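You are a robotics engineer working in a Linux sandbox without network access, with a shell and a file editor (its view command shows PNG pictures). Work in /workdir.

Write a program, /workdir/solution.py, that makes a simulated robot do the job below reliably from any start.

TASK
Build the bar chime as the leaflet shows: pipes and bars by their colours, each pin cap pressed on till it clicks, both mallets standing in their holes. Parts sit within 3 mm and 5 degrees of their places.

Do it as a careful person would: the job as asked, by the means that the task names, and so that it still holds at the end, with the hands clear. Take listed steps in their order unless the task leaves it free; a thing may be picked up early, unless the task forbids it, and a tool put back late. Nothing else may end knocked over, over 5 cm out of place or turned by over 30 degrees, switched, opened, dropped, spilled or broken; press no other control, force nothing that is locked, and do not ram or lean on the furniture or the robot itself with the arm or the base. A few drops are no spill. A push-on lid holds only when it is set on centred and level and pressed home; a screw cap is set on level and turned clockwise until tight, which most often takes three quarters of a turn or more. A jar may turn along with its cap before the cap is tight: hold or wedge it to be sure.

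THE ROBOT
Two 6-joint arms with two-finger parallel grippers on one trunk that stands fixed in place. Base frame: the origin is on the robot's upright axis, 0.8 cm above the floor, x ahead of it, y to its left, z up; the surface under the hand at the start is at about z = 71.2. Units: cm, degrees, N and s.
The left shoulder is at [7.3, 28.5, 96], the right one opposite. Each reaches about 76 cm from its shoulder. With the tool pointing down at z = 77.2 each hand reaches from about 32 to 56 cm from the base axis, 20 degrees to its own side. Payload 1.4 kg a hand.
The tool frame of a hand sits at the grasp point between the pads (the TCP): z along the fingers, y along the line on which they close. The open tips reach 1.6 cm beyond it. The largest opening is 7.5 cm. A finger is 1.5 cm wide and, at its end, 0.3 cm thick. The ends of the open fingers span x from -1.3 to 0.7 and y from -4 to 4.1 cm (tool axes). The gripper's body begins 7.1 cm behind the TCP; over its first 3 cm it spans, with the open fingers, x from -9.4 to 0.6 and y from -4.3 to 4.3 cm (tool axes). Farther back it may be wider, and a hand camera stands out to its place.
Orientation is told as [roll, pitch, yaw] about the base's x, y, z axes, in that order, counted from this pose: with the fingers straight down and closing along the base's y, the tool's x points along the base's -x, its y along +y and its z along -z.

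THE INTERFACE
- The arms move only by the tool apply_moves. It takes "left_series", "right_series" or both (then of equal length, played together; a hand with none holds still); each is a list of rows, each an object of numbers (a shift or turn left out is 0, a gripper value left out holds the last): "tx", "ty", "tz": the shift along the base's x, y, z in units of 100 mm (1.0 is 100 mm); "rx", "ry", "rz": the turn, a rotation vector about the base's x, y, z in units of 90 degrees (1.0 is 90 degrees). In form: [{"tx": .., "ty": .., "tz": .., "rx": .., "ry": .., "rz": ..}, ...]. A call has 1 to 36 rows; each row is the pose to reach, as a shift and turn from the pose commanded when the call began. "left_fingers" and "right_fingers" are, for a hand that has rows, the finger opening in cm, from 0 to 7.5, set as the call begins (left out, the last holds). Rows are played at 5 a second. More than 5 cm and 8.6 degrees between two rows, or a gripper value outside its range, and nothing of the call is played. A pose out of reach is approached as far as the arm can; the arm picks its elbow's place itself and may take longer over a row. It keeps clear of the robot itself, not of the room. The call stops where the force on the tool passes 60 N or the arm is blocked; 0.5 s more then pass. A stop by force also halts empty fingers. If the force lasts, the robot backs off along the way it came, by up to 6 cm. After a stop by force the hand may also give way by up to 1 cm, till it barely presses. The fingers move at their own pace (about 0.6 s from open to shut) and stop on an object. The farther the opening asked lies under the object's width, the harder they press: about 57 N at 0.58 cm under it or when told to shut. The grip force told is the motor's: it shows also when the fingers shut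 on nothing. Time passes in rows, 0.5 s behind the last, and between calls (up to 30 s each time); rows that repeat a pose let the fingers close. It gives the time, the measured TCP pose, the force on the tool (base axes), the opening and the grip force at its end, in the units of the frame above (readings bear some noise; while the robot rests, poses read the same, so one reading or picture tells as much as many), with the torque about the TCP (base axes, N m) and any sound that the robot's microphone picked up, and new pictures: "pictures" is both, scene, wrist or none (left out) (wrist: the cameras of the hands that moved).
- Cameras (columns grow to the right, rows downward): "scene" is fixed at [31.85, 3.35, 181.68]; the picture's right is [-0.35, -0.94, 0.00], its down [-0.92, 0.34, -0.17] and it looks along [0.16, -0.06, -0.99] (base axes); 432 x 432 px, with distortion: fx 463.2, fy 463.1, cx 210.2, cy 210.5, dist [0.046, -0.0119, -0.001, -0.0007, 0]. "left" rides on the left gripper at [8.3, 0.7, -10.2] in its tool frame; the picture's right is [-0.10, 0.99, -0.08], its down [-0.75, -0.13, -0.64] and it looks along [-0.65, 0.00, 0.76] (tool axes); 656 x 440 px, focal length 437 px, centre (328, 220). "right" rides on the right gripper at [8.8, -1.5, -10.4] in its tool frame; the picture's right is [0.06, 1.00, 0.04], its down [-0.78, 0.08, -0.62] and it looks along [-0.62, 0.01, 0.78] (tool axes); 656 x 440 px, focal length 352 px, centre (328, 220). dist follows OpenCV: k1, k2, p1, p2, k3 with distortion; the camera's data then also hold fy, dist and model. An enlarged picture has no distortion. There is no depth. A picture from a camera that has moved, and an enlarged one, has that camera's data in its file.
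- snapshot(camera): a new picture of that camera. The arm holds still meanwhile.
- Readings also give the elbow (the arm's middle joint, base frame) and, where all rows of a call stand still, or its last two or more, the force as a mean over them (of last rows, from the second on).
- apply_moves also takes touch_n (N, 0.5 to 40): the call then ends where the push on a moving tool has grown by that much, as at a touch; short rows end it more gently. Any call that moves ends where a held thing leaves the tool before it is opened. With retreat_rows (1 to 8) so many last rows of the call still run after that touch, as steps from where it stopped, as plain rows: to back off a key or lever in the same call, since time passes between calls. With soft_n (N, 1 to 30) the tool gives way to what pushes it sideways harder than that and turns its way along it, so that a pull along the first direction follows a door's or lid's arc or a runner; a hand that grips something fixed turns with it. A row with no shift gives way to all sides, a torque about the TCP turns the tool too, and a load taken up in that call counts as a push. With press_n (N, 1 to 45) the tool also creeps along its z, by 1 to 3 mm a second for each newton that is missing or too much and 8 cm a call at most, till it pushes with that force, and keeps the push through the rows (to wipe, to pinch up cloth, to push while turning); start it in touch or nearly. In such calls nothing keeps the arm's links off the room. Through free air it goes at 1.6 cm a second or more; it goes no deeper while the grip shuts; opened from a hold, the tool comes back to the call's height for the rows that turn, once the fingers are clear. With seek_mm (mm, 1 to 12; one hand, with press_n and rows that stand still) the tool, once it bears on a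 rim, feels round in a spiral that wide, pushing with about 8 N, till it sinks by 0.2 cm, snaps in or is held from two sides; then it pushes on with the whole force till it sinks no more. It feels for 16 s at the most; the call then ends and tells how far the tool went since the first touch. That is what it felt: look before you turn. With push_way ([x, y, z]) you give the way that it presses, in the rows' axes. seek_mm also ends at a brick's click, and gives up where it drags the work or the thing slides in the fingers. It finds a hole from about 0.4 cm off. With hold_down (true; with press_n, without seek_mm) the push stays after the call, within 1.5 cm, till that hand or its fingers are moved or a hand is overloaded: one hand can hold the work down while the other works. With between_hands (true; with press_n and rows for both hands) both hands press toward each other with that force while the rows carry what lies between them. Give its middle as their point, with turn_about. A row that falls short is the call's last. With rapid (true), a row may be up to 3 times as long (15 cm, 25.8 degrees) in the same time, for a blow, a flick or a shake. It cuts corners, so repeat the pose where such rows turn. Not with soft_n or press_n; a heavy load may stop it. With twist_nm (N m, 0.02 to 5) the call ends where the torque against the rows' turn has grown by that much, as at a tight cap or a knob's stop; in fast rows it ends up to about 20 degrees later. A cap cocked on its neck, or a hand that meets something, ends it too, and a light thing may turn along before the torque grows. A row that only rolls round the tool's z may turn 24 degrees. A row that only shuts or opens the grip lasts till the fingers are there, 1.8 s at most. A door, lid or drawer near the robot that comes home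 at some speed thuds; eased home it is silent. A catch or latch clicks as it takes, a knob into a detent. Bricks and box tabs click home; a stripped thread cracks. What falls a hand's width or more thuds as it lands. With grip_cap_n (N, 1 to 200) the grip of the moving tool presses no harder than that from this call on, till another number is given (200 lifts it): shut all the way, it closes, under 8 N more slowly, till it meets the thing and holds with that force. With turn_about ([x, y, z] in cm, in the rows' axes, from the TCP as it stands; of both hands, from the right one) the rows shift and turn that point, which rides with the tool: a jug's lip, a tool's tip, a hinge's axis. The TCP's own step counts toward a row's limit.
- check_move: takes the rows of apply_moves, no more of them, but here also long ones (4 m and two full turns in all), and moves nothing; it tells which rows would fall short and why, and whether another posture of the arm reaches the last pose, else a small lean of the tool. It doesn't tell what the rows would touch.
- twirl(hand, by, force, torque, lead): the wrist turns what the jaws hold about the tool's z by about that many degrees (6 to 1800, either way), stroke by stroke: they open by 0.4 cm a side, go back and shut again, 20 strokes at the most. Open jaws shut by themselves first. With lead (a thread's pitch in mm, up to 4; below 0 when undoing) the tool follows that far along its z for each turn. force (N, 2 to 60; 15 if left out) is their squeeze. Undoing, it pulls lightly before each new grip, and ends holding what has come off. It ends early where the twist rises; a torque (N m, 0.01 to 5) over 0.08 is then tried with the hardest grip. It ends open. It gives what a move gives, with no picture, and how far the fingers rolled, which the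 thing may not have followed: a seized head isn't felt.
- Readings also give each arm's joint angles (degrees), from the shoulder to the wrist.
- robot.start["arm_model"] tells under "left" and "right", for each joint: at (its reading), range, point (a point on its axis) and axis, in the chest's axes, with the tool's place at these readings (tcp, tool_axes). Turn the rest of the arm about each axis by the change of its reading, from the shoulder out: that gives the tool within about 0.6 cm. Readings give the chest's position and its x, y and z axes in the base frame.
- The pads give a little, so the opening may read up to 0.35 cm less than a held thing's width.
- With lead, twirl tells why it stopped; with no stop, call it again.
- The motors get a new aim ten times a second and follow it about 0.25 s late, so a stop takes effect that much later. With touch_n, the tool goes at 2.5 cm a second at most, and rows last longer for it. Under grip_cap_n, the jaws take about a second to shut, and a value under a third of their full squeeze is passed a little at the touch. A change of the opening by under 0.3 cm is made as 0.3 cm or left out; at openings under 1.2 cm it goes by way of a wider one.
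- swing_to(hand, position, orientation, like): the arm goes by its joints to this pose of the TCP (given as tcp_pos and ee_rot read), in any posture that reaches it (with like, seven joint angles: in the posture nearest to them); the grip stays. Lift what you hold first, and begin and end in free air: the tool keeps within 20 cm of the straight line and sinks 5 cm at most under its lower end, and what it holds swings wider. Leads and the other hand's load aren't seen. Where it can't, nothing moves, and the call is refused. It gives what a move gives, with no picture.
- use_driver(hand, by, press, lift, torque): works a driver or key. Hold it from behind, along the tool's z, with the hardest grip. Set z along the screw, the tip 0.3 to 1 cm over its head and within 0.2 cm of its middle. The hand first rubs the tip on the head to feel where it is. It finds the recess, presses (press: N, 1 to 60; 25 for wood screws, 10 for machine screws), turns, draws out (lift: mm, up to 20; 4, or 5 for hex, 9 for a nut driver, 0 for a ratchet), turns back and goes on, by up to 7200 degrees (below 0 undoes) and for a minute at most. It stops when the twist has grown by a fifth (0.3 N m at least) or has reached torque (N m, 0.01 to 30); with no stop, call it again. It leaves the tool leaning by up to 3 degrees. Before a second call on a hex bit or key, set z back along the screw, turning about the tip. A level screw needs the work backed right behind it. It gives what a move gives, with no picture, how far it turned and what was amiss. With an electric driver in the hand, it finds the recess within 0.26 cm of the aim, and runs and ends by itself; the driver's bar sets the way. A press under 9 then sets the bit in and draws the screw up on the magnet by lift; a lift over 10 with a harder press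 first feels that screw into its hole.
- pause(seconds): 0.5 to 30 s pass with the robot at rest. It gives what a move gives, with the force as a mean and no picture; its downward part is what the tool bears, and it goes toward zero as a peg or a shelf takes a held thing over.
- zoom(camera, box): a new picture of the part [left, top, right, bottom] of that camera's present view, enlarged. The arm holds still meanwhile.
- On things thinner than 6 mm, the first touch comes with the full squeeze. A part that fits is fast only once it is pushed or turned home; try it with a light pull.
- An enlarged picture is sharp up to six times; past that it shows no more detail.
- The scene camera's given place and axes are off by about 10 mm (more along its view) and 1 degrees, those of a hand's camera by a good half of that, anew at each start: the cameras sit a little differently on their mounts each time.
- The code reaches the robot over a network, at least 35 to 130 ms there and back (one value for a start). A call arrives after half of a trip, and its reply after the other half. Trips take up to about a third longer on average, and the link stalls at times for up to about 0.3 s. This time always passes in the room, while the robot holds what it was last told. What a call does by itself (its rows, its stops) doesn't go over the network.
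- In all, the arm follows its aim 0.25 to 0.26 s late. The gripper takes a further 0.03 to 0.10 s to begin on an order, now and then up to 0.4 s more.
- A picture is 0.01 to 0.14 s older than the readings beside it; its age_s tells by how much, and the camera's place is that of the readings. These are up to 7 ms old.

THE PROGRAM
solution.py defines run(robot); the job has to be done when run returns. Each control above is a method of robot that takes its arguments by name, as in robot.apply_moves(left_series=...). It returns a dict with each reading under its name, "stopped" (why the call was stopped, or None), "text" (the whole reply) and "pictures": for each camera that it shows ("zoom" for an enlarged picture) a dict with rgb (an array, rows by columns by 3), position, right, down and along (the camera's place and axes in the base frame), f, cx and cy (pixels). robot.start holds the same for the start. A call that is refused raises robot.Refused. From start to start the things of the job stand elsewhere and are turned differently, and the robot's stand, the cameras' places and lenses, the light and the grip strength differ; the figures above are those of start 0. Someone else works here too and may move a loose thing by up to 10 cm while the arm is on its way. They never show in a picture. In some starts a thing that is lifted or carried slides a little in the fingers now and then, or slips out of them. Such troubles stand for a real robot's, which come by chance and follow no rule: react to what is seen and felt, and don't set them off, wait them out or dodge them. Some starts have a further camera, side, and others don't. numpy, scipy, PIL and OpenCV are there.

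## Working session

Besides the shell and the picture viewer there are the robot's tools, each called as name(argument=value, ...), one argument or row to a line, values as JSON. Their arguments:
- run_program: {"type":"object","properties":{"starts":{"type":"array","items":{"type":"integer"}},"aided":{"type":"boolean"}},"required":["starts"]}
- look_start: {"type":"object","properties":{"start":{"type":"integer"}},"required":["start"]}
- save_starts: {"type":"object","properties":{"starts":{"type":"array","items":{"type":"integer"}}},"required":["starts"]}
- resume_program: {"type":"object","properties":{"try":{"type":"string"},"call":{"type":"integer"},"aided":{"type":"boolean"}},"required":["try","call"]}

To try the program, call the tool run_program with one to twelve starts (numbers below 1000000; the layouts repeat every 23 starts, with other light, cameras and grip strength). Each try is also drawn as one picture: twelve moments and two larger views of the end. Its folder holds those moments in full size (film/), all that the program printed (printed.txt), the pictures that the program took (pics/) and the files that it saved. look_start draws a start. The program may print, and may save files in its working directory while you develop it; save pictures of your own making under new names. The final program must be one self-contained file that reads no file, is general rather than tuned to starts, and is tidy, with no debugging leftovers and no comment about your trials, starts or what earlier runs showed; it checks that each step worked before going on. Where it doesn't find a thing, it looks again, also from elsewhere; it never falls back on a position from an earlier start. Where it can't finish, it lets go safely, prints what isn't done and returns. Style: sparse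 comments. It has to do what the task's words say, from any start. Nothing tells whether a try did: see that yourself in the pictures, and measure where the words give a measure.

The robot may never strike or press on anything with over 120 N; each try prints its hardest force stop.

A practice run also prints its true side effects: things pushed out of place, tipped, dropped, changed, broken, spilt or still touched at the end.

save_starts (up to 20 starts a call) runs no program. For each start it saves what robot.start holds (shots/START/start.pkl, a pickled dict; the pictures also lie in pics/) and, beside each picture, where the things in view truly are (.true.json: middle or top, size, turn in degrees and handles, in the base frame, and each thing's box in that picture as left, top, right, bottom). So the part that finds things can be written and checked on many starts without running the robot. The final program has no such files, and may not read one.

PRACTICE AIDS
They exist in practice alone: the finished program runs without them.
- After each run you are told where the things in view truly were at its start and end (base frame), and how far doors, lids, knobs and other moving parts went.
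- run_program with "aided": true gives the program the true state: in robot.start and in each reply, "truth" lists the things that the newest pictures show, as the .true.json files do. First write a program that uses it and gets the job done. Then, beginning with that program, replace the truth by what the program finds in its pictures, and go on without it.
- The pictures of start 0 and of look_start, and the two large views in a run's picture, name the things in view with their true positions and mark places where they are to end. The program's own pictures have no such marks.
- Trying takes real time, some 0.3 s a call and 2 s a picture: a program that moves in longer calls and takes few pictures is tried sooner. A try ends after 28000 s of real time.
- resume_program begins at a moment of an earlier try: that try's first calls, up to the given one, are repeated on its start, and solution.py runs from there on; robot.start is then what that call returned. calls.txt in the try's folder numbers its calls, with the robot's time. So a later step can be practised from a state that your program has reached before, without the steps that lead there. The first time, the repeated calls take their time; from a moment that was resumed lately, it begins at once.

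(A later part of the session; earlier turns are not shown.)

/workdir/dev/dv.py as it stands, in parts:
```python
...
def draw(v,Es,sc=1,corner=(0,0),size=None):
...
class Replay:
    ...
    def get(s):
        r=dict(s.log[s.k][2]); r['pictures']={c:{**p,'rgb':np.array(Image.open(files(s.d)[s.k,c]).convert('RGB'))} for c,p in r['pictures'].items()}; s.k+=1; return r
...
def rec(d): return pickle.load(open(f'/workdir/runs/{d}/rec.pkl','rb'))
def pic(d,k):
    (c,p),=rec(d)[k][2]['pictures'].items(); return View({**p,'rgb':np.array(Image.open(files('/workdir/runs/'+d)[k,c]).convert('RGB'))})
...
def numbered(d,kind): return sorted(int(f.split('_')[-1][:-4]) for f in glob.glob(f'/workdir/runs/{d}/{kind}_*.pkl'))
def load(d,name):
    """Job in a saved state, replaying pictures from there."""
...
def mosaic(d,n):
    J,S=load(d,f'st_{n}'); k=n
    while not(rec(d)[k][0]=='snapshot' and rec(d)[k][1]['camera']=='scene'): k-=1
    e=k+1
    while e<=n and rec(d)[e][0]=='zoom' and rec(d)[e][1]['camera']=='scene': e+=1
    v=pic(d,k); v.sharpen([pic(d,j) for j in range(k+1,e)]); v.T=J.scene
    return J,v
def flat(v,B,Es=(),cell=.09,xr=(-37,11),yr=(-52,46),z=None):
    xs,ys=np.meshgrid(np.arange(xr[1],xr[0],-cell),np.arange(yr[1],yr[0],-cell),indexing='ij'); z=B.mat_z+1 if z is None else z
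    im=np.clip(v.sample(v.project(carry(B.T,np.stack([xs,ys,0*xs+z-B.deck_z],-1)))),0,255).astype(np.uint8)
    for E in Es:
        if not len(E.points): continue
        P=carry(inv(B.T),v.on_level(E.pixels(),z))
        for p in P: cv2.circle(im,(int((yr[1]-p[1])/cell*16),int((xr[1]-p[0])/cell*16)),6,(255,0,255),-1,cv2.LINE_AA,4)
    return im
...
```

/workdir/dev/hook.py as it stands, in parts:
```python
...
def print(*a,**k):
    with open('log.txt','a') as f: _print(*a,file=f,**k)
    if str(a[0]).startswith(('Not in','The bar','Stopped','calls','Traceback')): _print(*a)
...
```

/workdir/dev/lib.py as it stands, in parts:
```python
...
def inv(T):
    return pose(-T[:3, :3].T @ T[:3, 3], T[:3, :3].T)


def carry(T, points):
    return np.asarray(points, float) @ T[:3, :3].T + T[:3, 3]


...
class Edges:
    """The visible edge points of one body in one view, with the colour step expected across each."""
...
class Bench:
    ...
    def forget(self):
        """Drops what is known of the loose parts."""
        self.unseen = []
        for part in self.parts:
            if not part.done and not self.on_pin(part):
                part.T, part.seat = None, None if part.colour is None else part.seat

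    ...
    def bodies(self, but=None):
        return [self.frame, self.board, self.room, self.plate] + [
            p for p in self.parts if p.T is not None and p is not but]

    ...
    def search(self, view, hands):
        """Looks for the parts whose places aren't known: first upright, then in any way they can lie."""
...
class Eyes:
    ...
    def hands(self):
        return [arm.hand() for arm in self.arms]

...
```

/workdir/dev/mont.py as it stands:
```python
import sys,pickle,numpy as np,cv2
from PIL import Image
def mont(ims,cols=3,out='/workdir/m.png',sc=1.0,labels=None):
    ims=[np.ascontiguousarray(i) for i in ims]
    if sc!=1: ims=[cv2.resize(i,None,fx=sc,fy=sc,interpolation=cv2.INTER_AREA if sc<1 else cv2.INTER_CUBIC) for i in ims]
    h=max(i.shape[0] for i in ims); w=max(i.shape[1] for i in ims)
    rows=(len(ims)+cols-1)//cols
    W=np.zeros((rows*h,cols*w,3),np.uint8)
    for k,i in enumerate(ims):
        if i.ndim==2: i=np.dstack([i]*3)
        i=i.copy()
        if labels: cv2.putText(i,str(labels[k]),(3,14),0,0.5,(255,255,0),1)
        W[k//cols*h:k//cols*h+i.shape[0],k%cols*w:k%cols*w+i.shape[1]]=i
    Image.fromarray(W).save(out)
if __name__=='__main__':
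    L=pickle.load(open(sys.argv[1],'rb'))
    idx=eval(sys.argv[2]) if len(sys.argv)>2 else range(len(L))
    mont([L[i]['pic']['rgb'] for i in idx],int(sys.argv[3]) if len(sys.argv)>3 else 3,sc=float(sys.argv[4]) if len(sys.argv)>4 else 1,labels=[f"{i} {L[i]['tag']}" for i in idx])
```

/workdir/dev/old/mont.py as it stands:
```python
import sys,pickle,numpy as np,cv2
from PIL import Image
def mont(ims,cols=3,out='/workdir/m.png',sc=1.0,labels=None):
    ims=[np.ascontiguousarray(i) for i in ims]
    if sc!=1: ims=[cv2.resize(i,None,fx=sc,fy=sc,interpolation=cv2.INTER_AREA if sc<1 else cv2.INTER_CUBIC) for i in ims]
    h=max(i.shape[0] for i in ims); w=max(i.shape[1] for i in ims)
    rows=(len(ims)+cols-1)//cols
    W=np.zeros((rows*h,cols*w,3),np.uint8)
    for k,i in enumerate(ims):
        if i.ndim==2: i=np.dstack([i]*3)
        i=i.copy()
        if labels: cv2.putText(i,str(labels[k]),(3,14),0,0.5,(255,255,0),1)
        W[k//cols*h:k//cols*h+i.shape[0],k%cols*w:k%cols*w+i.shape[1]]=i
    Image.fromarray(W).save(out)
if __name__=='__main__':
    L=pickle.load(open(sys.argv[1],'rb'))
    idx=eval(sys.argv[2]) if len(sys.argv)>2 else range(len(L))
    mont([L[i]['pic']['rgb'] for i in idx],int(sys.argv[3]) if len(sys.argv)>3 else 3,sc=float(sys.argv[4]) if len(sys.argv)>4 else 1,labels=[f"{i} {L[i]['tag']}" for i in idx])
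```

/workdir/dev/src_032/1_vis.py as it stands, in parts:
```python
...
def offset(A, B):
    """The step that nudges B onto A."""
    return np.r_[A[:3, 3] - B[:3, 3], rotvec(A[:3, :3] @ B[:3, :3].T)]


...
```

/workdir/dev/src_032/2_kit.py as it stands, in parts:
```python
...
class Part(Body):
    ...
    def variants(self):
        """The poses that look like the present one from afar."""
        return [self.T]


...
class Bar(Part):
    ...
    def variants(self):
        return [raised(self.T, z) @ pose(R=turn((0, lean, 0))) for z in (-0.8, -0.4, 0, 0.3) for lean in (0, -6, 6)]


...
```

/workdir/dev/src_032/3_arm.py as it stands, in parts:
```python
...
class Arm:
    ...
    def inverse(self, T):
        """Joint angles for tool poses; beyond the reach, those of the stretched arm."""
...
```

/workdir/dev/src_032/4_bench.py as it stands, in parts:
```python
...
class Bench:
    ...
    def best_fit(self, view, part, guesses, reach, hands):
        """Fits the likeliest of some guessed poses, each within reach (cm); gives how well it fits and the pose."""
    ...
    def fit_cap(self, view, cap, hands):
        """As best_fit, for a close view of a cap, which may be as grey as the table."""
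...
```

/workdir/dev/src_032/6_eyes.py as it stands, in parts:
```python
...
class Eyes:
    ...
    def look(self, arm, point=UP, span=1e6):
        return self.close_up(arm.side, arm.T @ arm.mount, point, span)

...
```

```bash
cd /workdir && cat dev/dv.py; cat dev/x10.py; grep -E "SURVEY|Looking" runs/032_start47/log.txt | head -8| cut -c1-500; grep -E "SURVEY|Looking" runs/032_start29/log.txt | cut -c1-500;  grep -E "SURVEY|Looking" runs/032_start33/log.txt | cut -c1-400
```

```text
from lib import *
import lib,pickle,time,json,sys
from mont import mont
np.set_printoptions(precision=2,suppress=True,linewidth=190)
def draw(v,Es,sc=1,corner=(0,0),size=None):
    corner=np.array(corner,float); size=tuple(int(x) for x in (v.size*sc if size is None else size))
    im=np.clip(cv2.warpAffine(v.rgb,np.c_[np.eye(2)*sc,-corner*sc],size,flags=cv2.INTER_CUBIC),0,255).astype(np.uint8)
    for E in Es:
        if E.view is not v: continue
        if not hasattr(E,'weight'): E.match(2)
        ok=(E.weight>.25)&(np.abs(E.errors())<1.5)
        for p,o in zip(E.pixels(),ok):
            cv2.circle(im,tuple(int(x) for x in np.round((p-corner)*sc*16)),10,(0,255,255) if o else (255,0,255),-1,cv2.LINE_AA,4)
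    return im
def crop(v,Es,p,half=100,sc=3):
    return draw(v,Es,sc,v.project(p)-half/sc,(2*half,2*half))
from PIL import Image
import glob
import functools
@functools.cache
def files(d):
    L=pickle.load(open(d+'/rec.pkl','rb')); P=[(k,c) for k,l in enumerate(L) for c in sorted(l[2]['pictures'])]
    return dict(zip(P,sorted(glob.glob(d+'/pics/*.png'),key=lambda f:(int(f.split('/')[-1].split('_')[0]),f))))
class Replay:
    class Refused(Exception): pass
    def __init__(s,d):
        s.d=d; s.log=pickle.load(open(d+'/rec.pkl','rb')); s.k=0; s.start=s.get()
    def get(s):
        r=dict(s.log[s.k][2]); r['pictures']={c:{**p,'rgb':np.array(Image.open(files(s.d)[s.k,c]).convert('RGB'))} for c,p in r['pictures'].items()}; s.k+=1; return r
    def __getattr__(s,name):
        def f(**kw):
            if name=='apply_moves':
                if s.k<len(s.log) and s.log[s.k][0]==name: return s.get()
                return next(l[2] for l in s.log[s.k-1::-1] if 'left_tcp_pos' in l[2])
            while s.log[s.k][0]=='apply_moves': print('skip',s.k); s.k+=1
            return s.get()
        return f
class Fake:
    """Ideal arms, no pictures."""
    def __init__(s,i): s.start=pickle.load(open(f'/workdir/shots/{i}/start.pkl','rb')); s.rows=0
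def fake_play(a,reads,fingers=None,**o):
    for A,B in zip([a.aim]+reads,reads):
        d=offset(B,A); assert np.linalg.norm(d[:3])<5 and np.linalg.norm(d[3:])<8.6,d
    a.robot.rows+=len(reads); a.aim=a.read=reads[-1]; a.width=fingers or a.width
def truth(i):
    t=json.load(open(f'/workdir/shots/{i}/pics/000_scene.true.json')); return t['things'] if isinstance(t,dict) and 'things' in t else t
def true_job(i):
    O=pickle.load(open('/workdir/dev/cal7.pkl','rb'))[i]
    J=Job(Fake(i))
    for a in J.arms: a.fold()
    J.set_bench(O['F'],O['s']); B=J.bench; B.unseen=[]; ms=list(B.mallets); cs=list(B.caps)
    for t in truth(i):
        n=t['name']; m=np.array(t['centre'],float)
        if 'pipe' in n: p=B.pipes[COLOURS.index(n.split()[0])]; p.T=pose((*m[:2],B.mat_z+p.length))
        elif 'bar' in n: p=B.bars[COLOURS.index(n.split()[0])]; p.T=pose((*m[:2],B.mat_z+RAIL*B.s+p.length),turn((0,0,t['yaw']+90)))
        elif 'mallet' in n: p=ms.pop(); p.T=pose((*m[:2],B.mat_z+p.length))
        elif 'cap' in n: p=cs.pop(); p.T=pose((*m[:2],B.mat_z+p.length-MAT*B.s*(B.off_mat(m)>0)))
    for p,xy in zip(cs,((-27,-28),(-28,-36),(-26.5,-33),(-26.5,-40))): p.T=pose(carry(B.T,(*xy,-9.12*B.s+p.length)))
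    for p,s in zip(sorted(B.caps,key=lambda p:-p.T[1,3])+sorted(B.mallets,key=lambda p:-p.T[1,3]),B.pins+B.holes): p.seat=s
    return J
import re,functools,os
@functools.cache
def rec(d): return pickle.load(open(f'/workdir/runs/{d}/rec.pkl','rb'))
def pic(d,k):
    (c,p),=rec(d)[k][2]['pictures'].items(); return View({**p,'rgb':np.array(Image.open(files('/workdir/runs/'+d)[k,c]).convert('RGB'))})
def surveys(d): return [int(x) for x in re.findall(r'^SURVEY (\d+)',open(f'/workdir/runs/{d}/log.txt').read(),re.M)]
def numbered(d,kind): return sorted(int(f.split('_')[-1][:-4]) for f in glob.glob(f'/workdir/runs/{d}/{kind}_*.pkl'))
def load(d,name):
    """Job in a saved state, replaying pictures from there."""
    S=pickle.load(open(f'/workdir/runs/{d}/{name}.pkl','rb')); R=Replay('/workdir/runs/'+d); R.k=S.get('k',S['call']+1)
    J=Job(R); J.set_bench(S['F'],S['s']); J.scene=S['scene']; J.bench.unseen=[]
    for p,v in zip(J.bench.parts,S['parts']): p.T,p.done,p.seat=v
    last=next(l[2] for l in R.log[R.k-1::-1] if 'left_tcp_pos' in l[2])
    for i,(a,v) in enumerate(zip(J.arms,S['arms'])):
        a.zero,a.mount,a.aim,a.hold,k=v; a.load=None if k is None else J.bench.parts[k]; a.note(last)
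        if 'reads' in S: a.read,a.width=S['reads'][i]
    return J,S
def mosaic(d,n):
    J,S=load(d,f'st_{n}'); k=n
    while not(rec(d)[k][0]=='snapshot' and rec(d)[k][1]['camera']=='scene'): k-=1
    e=k+1
    while e<=n and rec(d)[e][0]=='zoom' and rec(d)[e][1]['camera']=='scene': e+=1
    v=pic(d,k); v.sharpen([pic(d,j) for j in range(k+1,e)]); v.T=J.scene
    return J,v
def flat(v,B,Es=(),cell=.09,xr=(-37,11),yr=(-52,46),z=None):
    xs,ys=np.meshgrid(np.arange(xr[1],xr[0],-cell),np.arange(yr[1],yr[0],-cell),indexing='ij'); z=B.mat_z+1 if z is None else z
    im=np.clip(v.sample(v.project(carry(B.T,np.stack([xs,ys,0*xs+z-B.deck_z],-1)))),0,255).astype(np.uint8)
    for E in Es:
        if not len(E.points): continue
        P=carry(inv(B.T),v.on_level(E.pixels(),z))
        for p in P: cv2.circle(im,(int((yr[1]-p[1])/cell*16),int((xr[1]-p[0])/cell*16)),6,(255,0,255),-1,cv2.LINE_AA,4)
    return im
def mosaics(pat='*'):
    for f in sorted(glob.glob(f'/workdir/dev/ms/{pat}.pkl')):
        D,F,s,done=pickle.load(open(f,'rb')); v=View.__new__(View); v.__dict__=D; v.gain=1.; v.rgb=v.rgb.astype(np.float32); B=Bench(F,s); B.unseen=[]
        for k,T in done.items(): B.parts[k].T=T; B.parts[k].done=True
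        yield f.split('/')[-1][:-4],v,B
def los(sel=lambda tag,k:True):
    for tag,D,S,H in pickle.load(open('/workdir/dev/los.pkl','rb')):
        if not sel(tag,S['part']): continue
        v=View.__new__(View); v.__dict__=D; v.gain=1.; v.rgb=v.rgb.astype(np.float32); B=Bench(S['F'],S['s']); B.unseen=[]
        for p,x in zip(B.parts,S['parts']): p.T,p.done,p.seat=x
        yield tag,v,B,B.parts[S['part']],[Body(hand_solids(w),T) for T,w in H]
from dv import *
ims=[];lab=[]
for a in sys.argv[1:]:
    d,n=a.split(':'); d=d.replace('_','_start'); J,v=mosaic(d,int(n)); B=J.bench
    ims.append(flat(v,B,[Edges(v,p,B.bodies(),3) for p in B.parts if p.T is not None and not p.done],cell=.1,xr=(-35,11),yr=(-52,24))); lab.append(a)
mont(ims,2,labels=lab)
SURVEY 58 redp -4,-18,-1.1; orap -6,-36,-1.9; yelp -12,-16,-2.7; grep -16,-29,-3.7; blup -12,-32,-4.3; purp -8,-24,-5.1; redb -14,26,-6.7; orab ?; yelb -14,21,-6.7; greb -14,32,-6.8; blub -15,-1,-6.7; purb -20,-1,-6.7; pinc -19,-31,-7.1; pinc -19,-39,-7.1; pinc -17,-35,-7.1; pinc -20,-14,-7.1; pinc -25,-12,-8.5; pinc -26,-24,-8.5; malm -1,-25,8.6; malm -1,-34,8.5
Looking again: the orange pipe is not where it was.
SURVEY 94 orap -6,-36,-1.9; yelp -12,-16,-2.7; grep -16,-29,-3.7; blup -12,-32,-4.3; purp -8,-24,-5.1; redb -14,26,-6.7; orab ?; yelb -14,21,-6.7; greb -14,32,-6.8; blub -15,-1,-6.7; purb -20,-1,-6.7; pinc -17,-35,-7.1; pinc -19,-31,-7.1; pinc -20,-14,-7.1; pinc -19,-39,-7.1; pinc -25,-12,-8.5; pinc -26,-24,-8.5; malm -1,-25,8.6; malm -1,-34,8.5
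Looking again: the orange pipe is not where it was.
SURVEY 113 orap -8,-36,-1.8; yelp -12,-16,-2.7; grep -16,-29,-3.7; blup -12,-32,-4.3; purp -8,-24,-5.1; redb -14,26,-6.7; orab ?; yelb -14,21,-6.7; greb -14,32,-6.8; blub -15,-1,-6.7; purb -20,-1,-6.7; pinc -19,-31,-7.1; pinc -17,-35,-7.1; pinc -19,-39,-7.1; pinc -20,-14,-7.1; pinc -25,-12,-8.5; pinc -26,-24,-8.5; malm -1,-25,8.6; malm -1,-34,8.5
SURVEY 239 redb -14,26,-6.7; orab ?; yelb -14,21,-6.7; greb -14,32,-6.8; blub -15,-1,-6.7; purb -20,-1,-6.7; pinc -19,-31,-7.1; pinc -17,-35,-7.1; pinc -19,-39,-7.1; pinc -20,-14,-7.1; pinc -25,-12,-8.5; pinc -26,-24,-8.5; malm -1,-25,8.6; malm -1,-34,8.6
Looking again: the orange bar is not to be found.
Looking again: the orange bar is not to be found.
SURVEY 63 redp -16,-18,-1.0; orap -16,-36,-1.9; yelp -8,-18,-2.7; grep -9,-31,-3.7; blup -7,-38,-4.2; purp -16,-26,-5.0; redb -14,26,-6.7; orab -14,38,-6.7; yelb -14,21,-6.7; greb -14,32,-6.7; blub -15,-1,-6.7; purb -21,3,-6.7; pinc -25,-41,-8.4; pinc -29,-37,-8.4; pinc -26,-31,-8.4; pinc -27,-25,-8.4; pinc -27,-15,-8.4; pinc -25,-19,-8.4; malm -1,-24,8.5; malm -1,-34,8.5
SURVEY 211 redb -14,26,-6.7; orab -14,38,-6.7; yelb -14,21,-6.7; greb -14,32,-6.7; blub -15,-1,-6.7; purb -21,3,-6.7; pinc -25,-41,-8.4; pinc -29,-37,-8.4; pinc -26,-31,-8.4; pinc -27,-25,-8.4; pinc -27,-15,-8.4; pinc -25,-19,-8.4; malm -1,-24,8.5; malm -1,-34,8.5
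Looking again: the red bar is not where it was.
SURVEY 228 redb -14,26,-6.7; orab -14,38,-6.7; yelb -14,21,-6.7; greb -14,32,-6.7; blub -15,-1,-6.7; purb -21,3,-6.7; pinc -25,-41,-8.4; pinc -29,-37,-8.4; pinc -26,-31,-8.4; pinc -27,-25,-8.4; pinc -27,-15,-8.4; pinc -25,-19,-8.4; malm -1,-24,8.5; malm -1,-34,8.5
Looking again: the red bar is not where it was.
Looking again: the red bar is not to be found.
SURVEY 287 redb -14,26,-6.7; orab -14,38,-6.7; yelb -14,21,-6.7; greb -14,32,-6.7; blub -15,-1,-6.7; purb -21,3,-6.7; pinc -25,-41,-8.4; pinc -29,-37,-8.4; pinc -26,-31,-8.4; pinc -27,-25,-8.4; pinc -27,-15,-8.4; pinc -25,-19,-8.4; malm -1,-24,8.5; malm -1,-34,8.5
SURVEY 441 pinc -25,-41,-8.4; pinc -29,-37,-8.4; pinc -26,-31,-8.4; pinc -27,-25,-8.4; pinc -27,-15,-8.4; pinc -25,-19,-8.4; malm -1,-24,8.5; malm -1,-34,8.5
SURVEY 645 malm -1,-24,8.5; malm -1,-33,8.5
SURVEY 63 redp -6,-21,-1.0; orap -10,-32,-1.9; yelp -16,-33,-2.7; grep -5,-37,-3.7; blup -15,-28,-4.3; purp -18,-25,-5.0; redb -14,26,-6.7; orab -14,38,-6.7; yelb -14,21,-6.7; greb -14,32,-6.7; blub -21,-3,-6.7; purb -14,0,-6.7; pinc -21,-41,-7.1; pinc -25,-28,-8.4; pinc -24,-35,-8.4; pinc -29,-31,-8.4; pinc -26,-11,-8.4; pinc -27,-18,-8.4; malm -1,-24,8.5; malm -1,-33,8.5
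SURVEY 216 redb -14,26,-6.7; orab -14,38,-6.7; yelb -14,21,-6.7; greb -14,32,-6.7; blub -21,-3,-6.7; purb -14,0,-6.7; pinc -21,-41,-7.1; pinc -25,-28,-8.4; pinc -24,-35,-8.4; pinc -29,-31,-8.4; pinc -26,-11,-8.4; pinc -27,-18,-8.4; malm -1,-24,8.5; malm -1,-33,8.5
Looking again: left arm: stopped in row 6 (left hand): the held thing left the tool; the commanded pose is now the measured one.
SURVEY 284 yelb -14,21,-6.7; greb -14,32,-6.7; blub -21,-3,-6.7; purb -14,0,-6.7; pinc -21,-41,-7.1; pinc -25,-28,-8.4; pinc -24,-35,-8.4; pinc -29,-31,-8.4; pinc -26,-11,-8.4; pinc -27,-18,-8.4; malm -1,-24,8.5; malm -1,-33,8.5
SURVEY 396 pinc -21,-41,-7.1; pinc -25,-28,-8.4; pinc -24,-35,-8.4; pinc -29,-31,-8.4; pinc -26,-11,-8.4; pinc -27,-18,-8.4; malm -1,-24,8.6; malm -1,-33,8.5
Looking again: no grip reaches the pin cap.
SURVEY 544 pinc -21,-41,-7.1; pinc -24,-35,-8.4; malm -1,-24,8.5; malm -1,-33,8.5
Looking again: no grip reaches the pin cap.
SURVEY 589 pinc -6,-11,-7.1; malm -1,-24,8.5; malm -1,-33,8.5
Looking again: no grip reaches the pin cap.
SURVEY 613 pinc -6,12,-7.1; malm -1,-24,8.6; malm -1,-33,8.5
Looking again: no grip reaches the pin cap.
Looking again: the pin cap is not to be found.
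SURVEY 674 pinc -24,-35,-8.4; malm -1,-24,8.6; malm -1,-33,8.5
Looking again: no grip reaches the pin cap.
SURVEY 687 pinc -24,-35,-8.4; malm -1,-24,8.5; malm -1,-33,8.6
Looking again: no grip reaches the pin cap.
SURVEY 709 pinc -6,-11,-7.1; malm -1,-24,8.5; malm -1,-33,8.5
Looking again: no grip reaches the pin cap.
SURVEY 733 pinc -6,-11,-7.1; malm -1,-24,8.5; malm -1,-33,8.5
Looking again: no grip reaches the pin cap.
SURVEY 764 pinc -6,12,-7.1; malm -1,-24,8.5; malm -1,-33,8.5
Looking again: no grip reaches the pin cap.
SURVEY 794 pinc -6,9,-7.1; malm -1,-24,8.5; malm -1,-33,8.5
Looking again: no grip reaches the pin cap.
SURVEY 817 pinc -6,12,-7.1; malm -1,-24,8.6; malm -1,-33,8.5
Looking again: no grip reaches the pin cap.
Looking again: the pin cap is not to be found.
SURVEY 878 pinc -24,-35,-8.4; malm -1,-24,8.5; malm -1,-33,8.5
Looking again: no grip reaches the pin cap.
SURVEY 891 pinc -24,-35,-8.4; malm -1,-24,8.5; malm -1,-33,8.5
Looking again: no grip reaches the pin cap.
SURVEY 913 pinc -6,-11,-7.1; malm -1,-24,8.6; malm -1,-33,8.6
Looking again: no grip reaches the pin cap.
```

View /workdir/runs/032_start47/film.png

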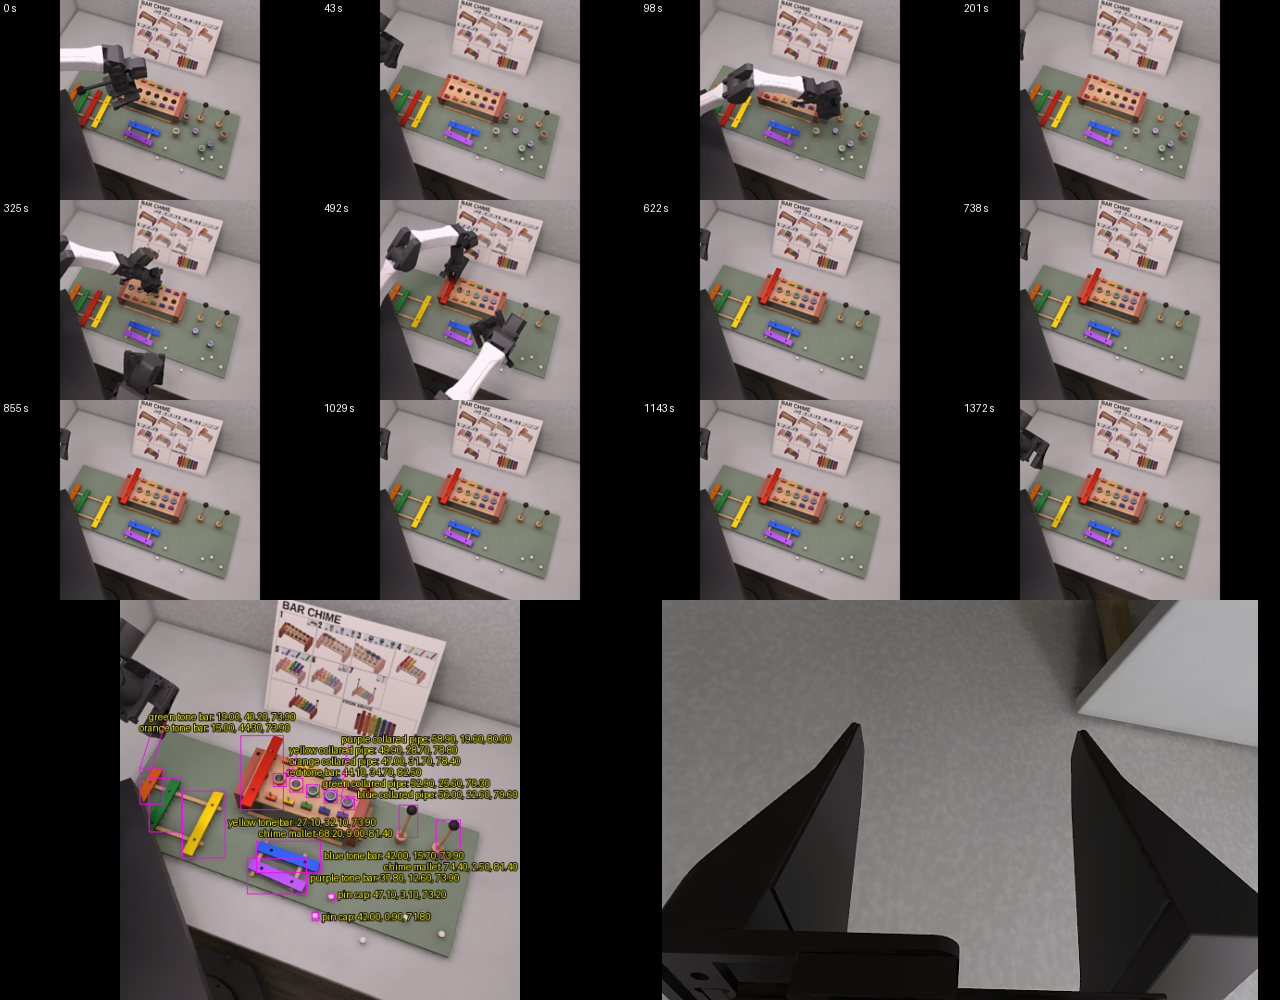

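```bash
cd /workdir/dev && cat ../src/*.py > lib.py && cat > y1.py <<'EOF'
from dv import *
J,v=mosaic('032_start47',239); B=J.bench
ims=[flat(v,B,[Edges(v,p,B.bodies(),3) for p in B.parts if p.T is not None and not p.done]+[Edges(v,B.plate,[],3)],cell=.07,xr=(-30,8),yr=(8,48))]
ob=B.best_fit
def bf(view,part,g,reach,h):
    r=ob(view,part,g,reach,h)
    if isinstance(part,Bar): print(part.name,carry(inv(B.T),g[0][:3,3]),round(r[0],2),None if r[1] is None else carry(inv(B.T),r[1][:3,3]))
    return r
B.best_fit=bf
B.forget(); B.search(v,J.hands())
L=rec('032_start47')
ks=[k for k in range(262,312) if L[k][2].get('pictures') and 'scene' not in str(L[k][1])]
print(ks,[L[k][1] for k in ks])
ims+= [np.clip(pic('032_start47',k).rgb,0,255).astype(np.uint8) for k in ks if L[k][1]['camera']=='left'][:5]
mont(ims,3)
EOF
python y1.py
```

```text
red bar [-13.73  26.37  -6.72] 0.88 [-13.74  26.46  -6.75]
red bar [-7.75  0.19 -6.72] 0.36 [-6.86  3.33 -6.62]
orange bar [-13.73  26.37  -6.72] 0.67 [-13.24  26.45  -6.72]
orange bar [-13.73  20.76  -6.72] 0.53 [-14.75  20.77  -6.76]
orange bar [-8.75 37.71 -6.72] 0.47 [-8.92 40.1  -6.62]
orange bar [-7.75  0.19 -6.72] 0.33 [-6.86  2.97 -6.62]
yellow bar [-13.73  20.76  -6.72] 0.73 [-13.74  20.76  -6.75]
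yellow bar [-8.75 37.71 -6.72] 0.46 [-8.36 39.59 -6.59]
yellow bar [-7.75  0.19 -6.72] 0.32 [-6.86  3.53 -6.62]
green bar [-12.11  32.1   -6.72] 0.97 [-13.72  32.18  -6.77]
blue bar [-14.73  -1.43  -6.72] 0.88 [-14.73  -1.36  -6.74]
purple bar [-19.84  -0.68  -6.72] 0.83 [-19.89  -0.64  -6.73]
[262, 263, 277, 280, 283, 286, 290, 293, 296, 299, 302] [{'camera': 'left'}, {'camera': 'right', 'box': [150, 0, 514, 245]}, {'camera': 'right'}, {'camera': 'right'}, {'camera': 'left'}, {'camera': 'left'}, {'camera': 'left'}, {'camera': 'left'}, {'camera': 'left'}, {'camera': 'left'}, {'camera': 'left'}]
```

View /workdir/m.png

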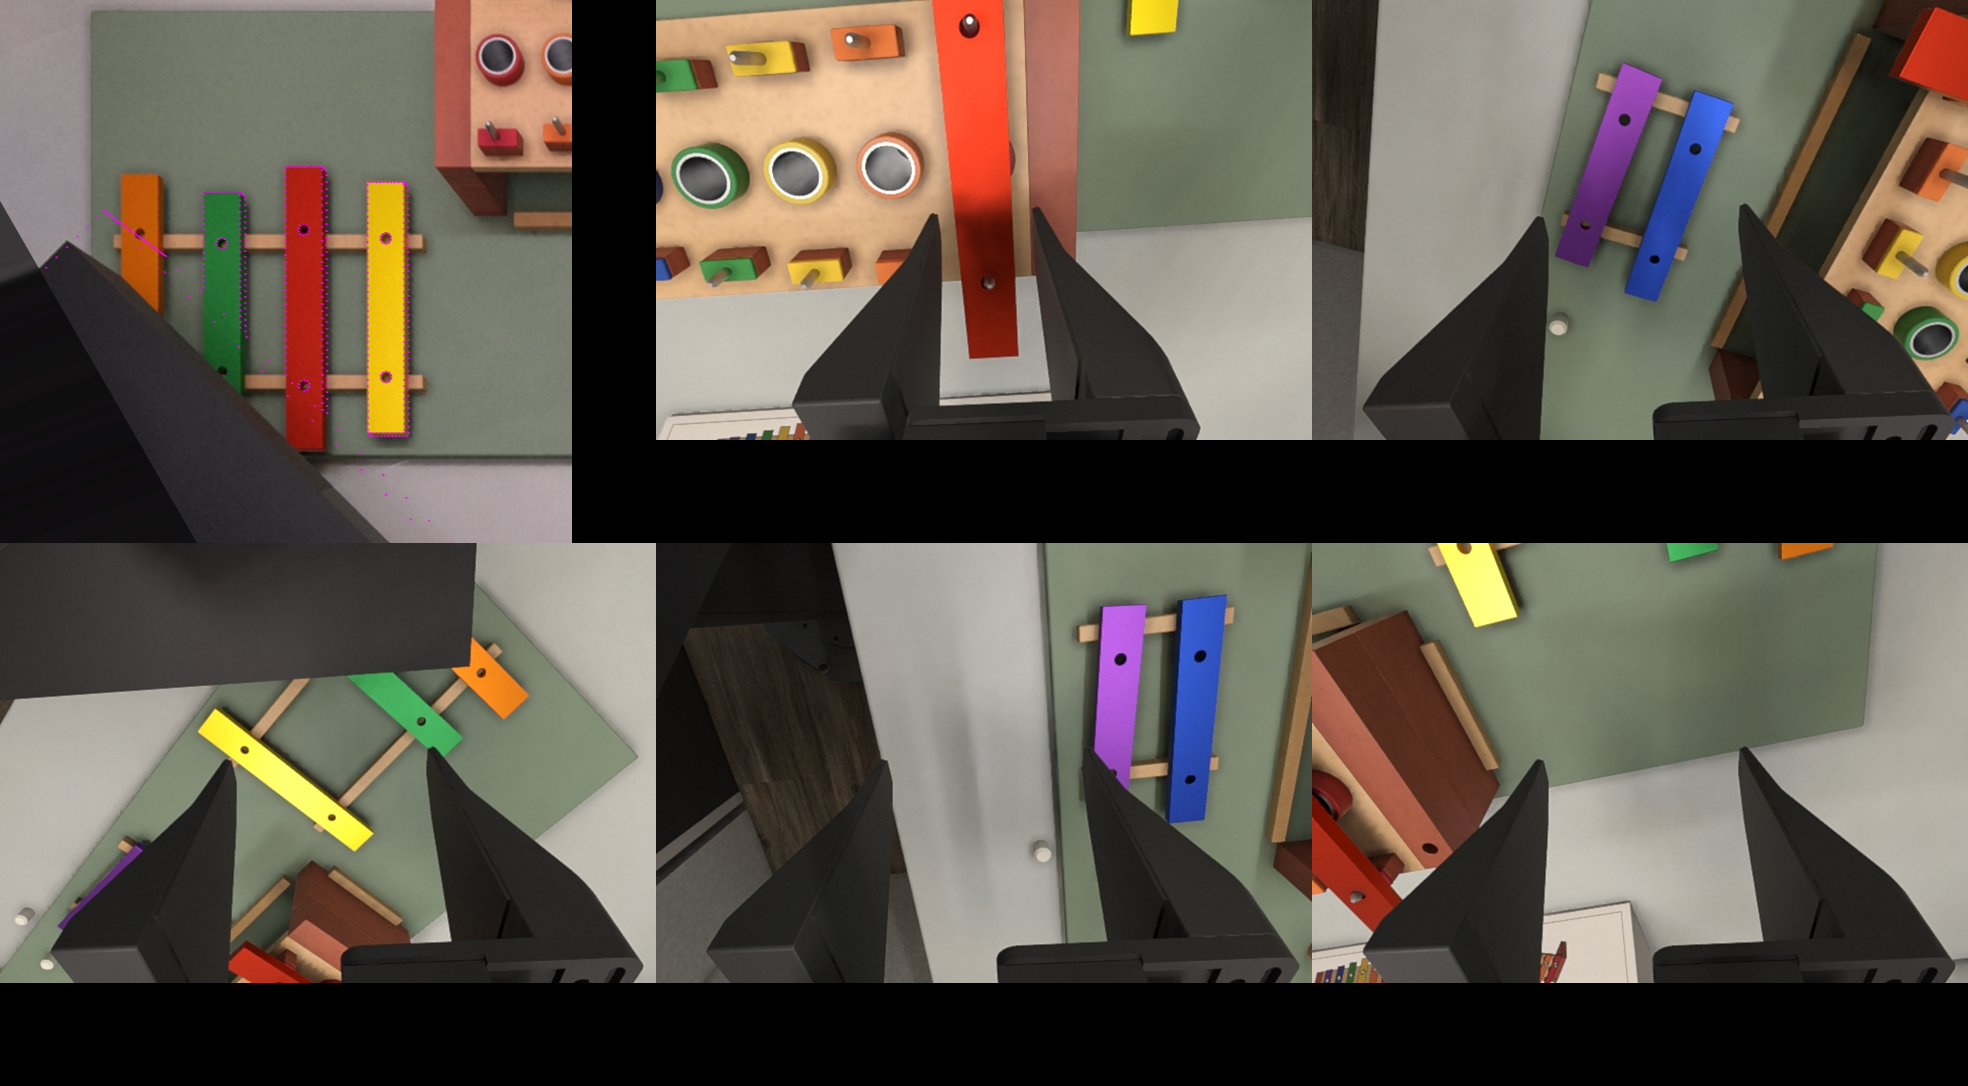

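```bash
cd /workdir/dev && cat > y2.py <<'EOF'
from dv import *
ims=[];lab=[]
for a in sys.argv[1:]:
    d,n=a.split(':'); d=d.replace('_','_start'); n=next(k for k in numbered(d,'lo') if k>=int(n))
    J,S=load(d,f'lo_{n}'); B=J.bench; arm=J.arms[S['arm']]; part=B.parts[S['part']]
    v=J.look(arm, part.T[:3, 3], 4 + 2.5 * np.linalg.norm(part.high - part.low))
    ims.append(draw(v,[Edges(v,part,B.bodies(part)+J.hands(),3)])); lab.append(a+' exp')
    sh,T=B.best_fit(v,part,part.variants(),1.0,J.hands()) if not isinstance(part,Cap) else B.fit_cap(v,part,J.hands())
    print(a,n,part.name,sh,part.T[:3,3],None if T is None else offset(T,part.T),'q',arm.inverse(arm.read))
    if T is not None: part.T=T
    ims.append(draw(v,[Edges(v,part,B.bodies(part)+J.hands(),3)])); lab.append('%.2f'%sh)
mont(ims,4,labels=lab)
EOF
python y2.py 032_47:80 032_47:94 032_47:113 032_29:211 032_29:228 032_29:287
```

```text
032_47:80 82 orange pipe 0 [72.09 -2.64 78.41] None q [21.55 74.83 38.31  4.46 83.68 -6.68]
032_47:94 96 orange pipe 0 [72.08 -2.64 78.45] None q [21.35 74.5  37.91  4.9  83.86 -6.25]
032_47:113 116 orange pipe 0.9810908693241626 [70.52 -3.36 78.56] [ 1.6   0.52 -0.27 -0.42  0.13 -0.  ] q [ 30.33  74.45  47.9  -13.93 103.23   6.96]
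032_29:211 213 red bar 0 [19.64 43.39 75.61] None q [-39.39  12.93 135.09  27.12  92.5   -3.58]
032_29:228 230 red bar 0 [19.64 43.39 75.61] None q [-39.4   12.3  135.5   27.53  92.5   -3.69]
032_29:287 289 red bar 0.9943181818181819 [19.64 43.39 75.61] [-0.12  0.04  0.18  0.29 -0.5  -0.25] q [-38.91  23.67 123.47  39.87  93.76  -2.9 ]
```

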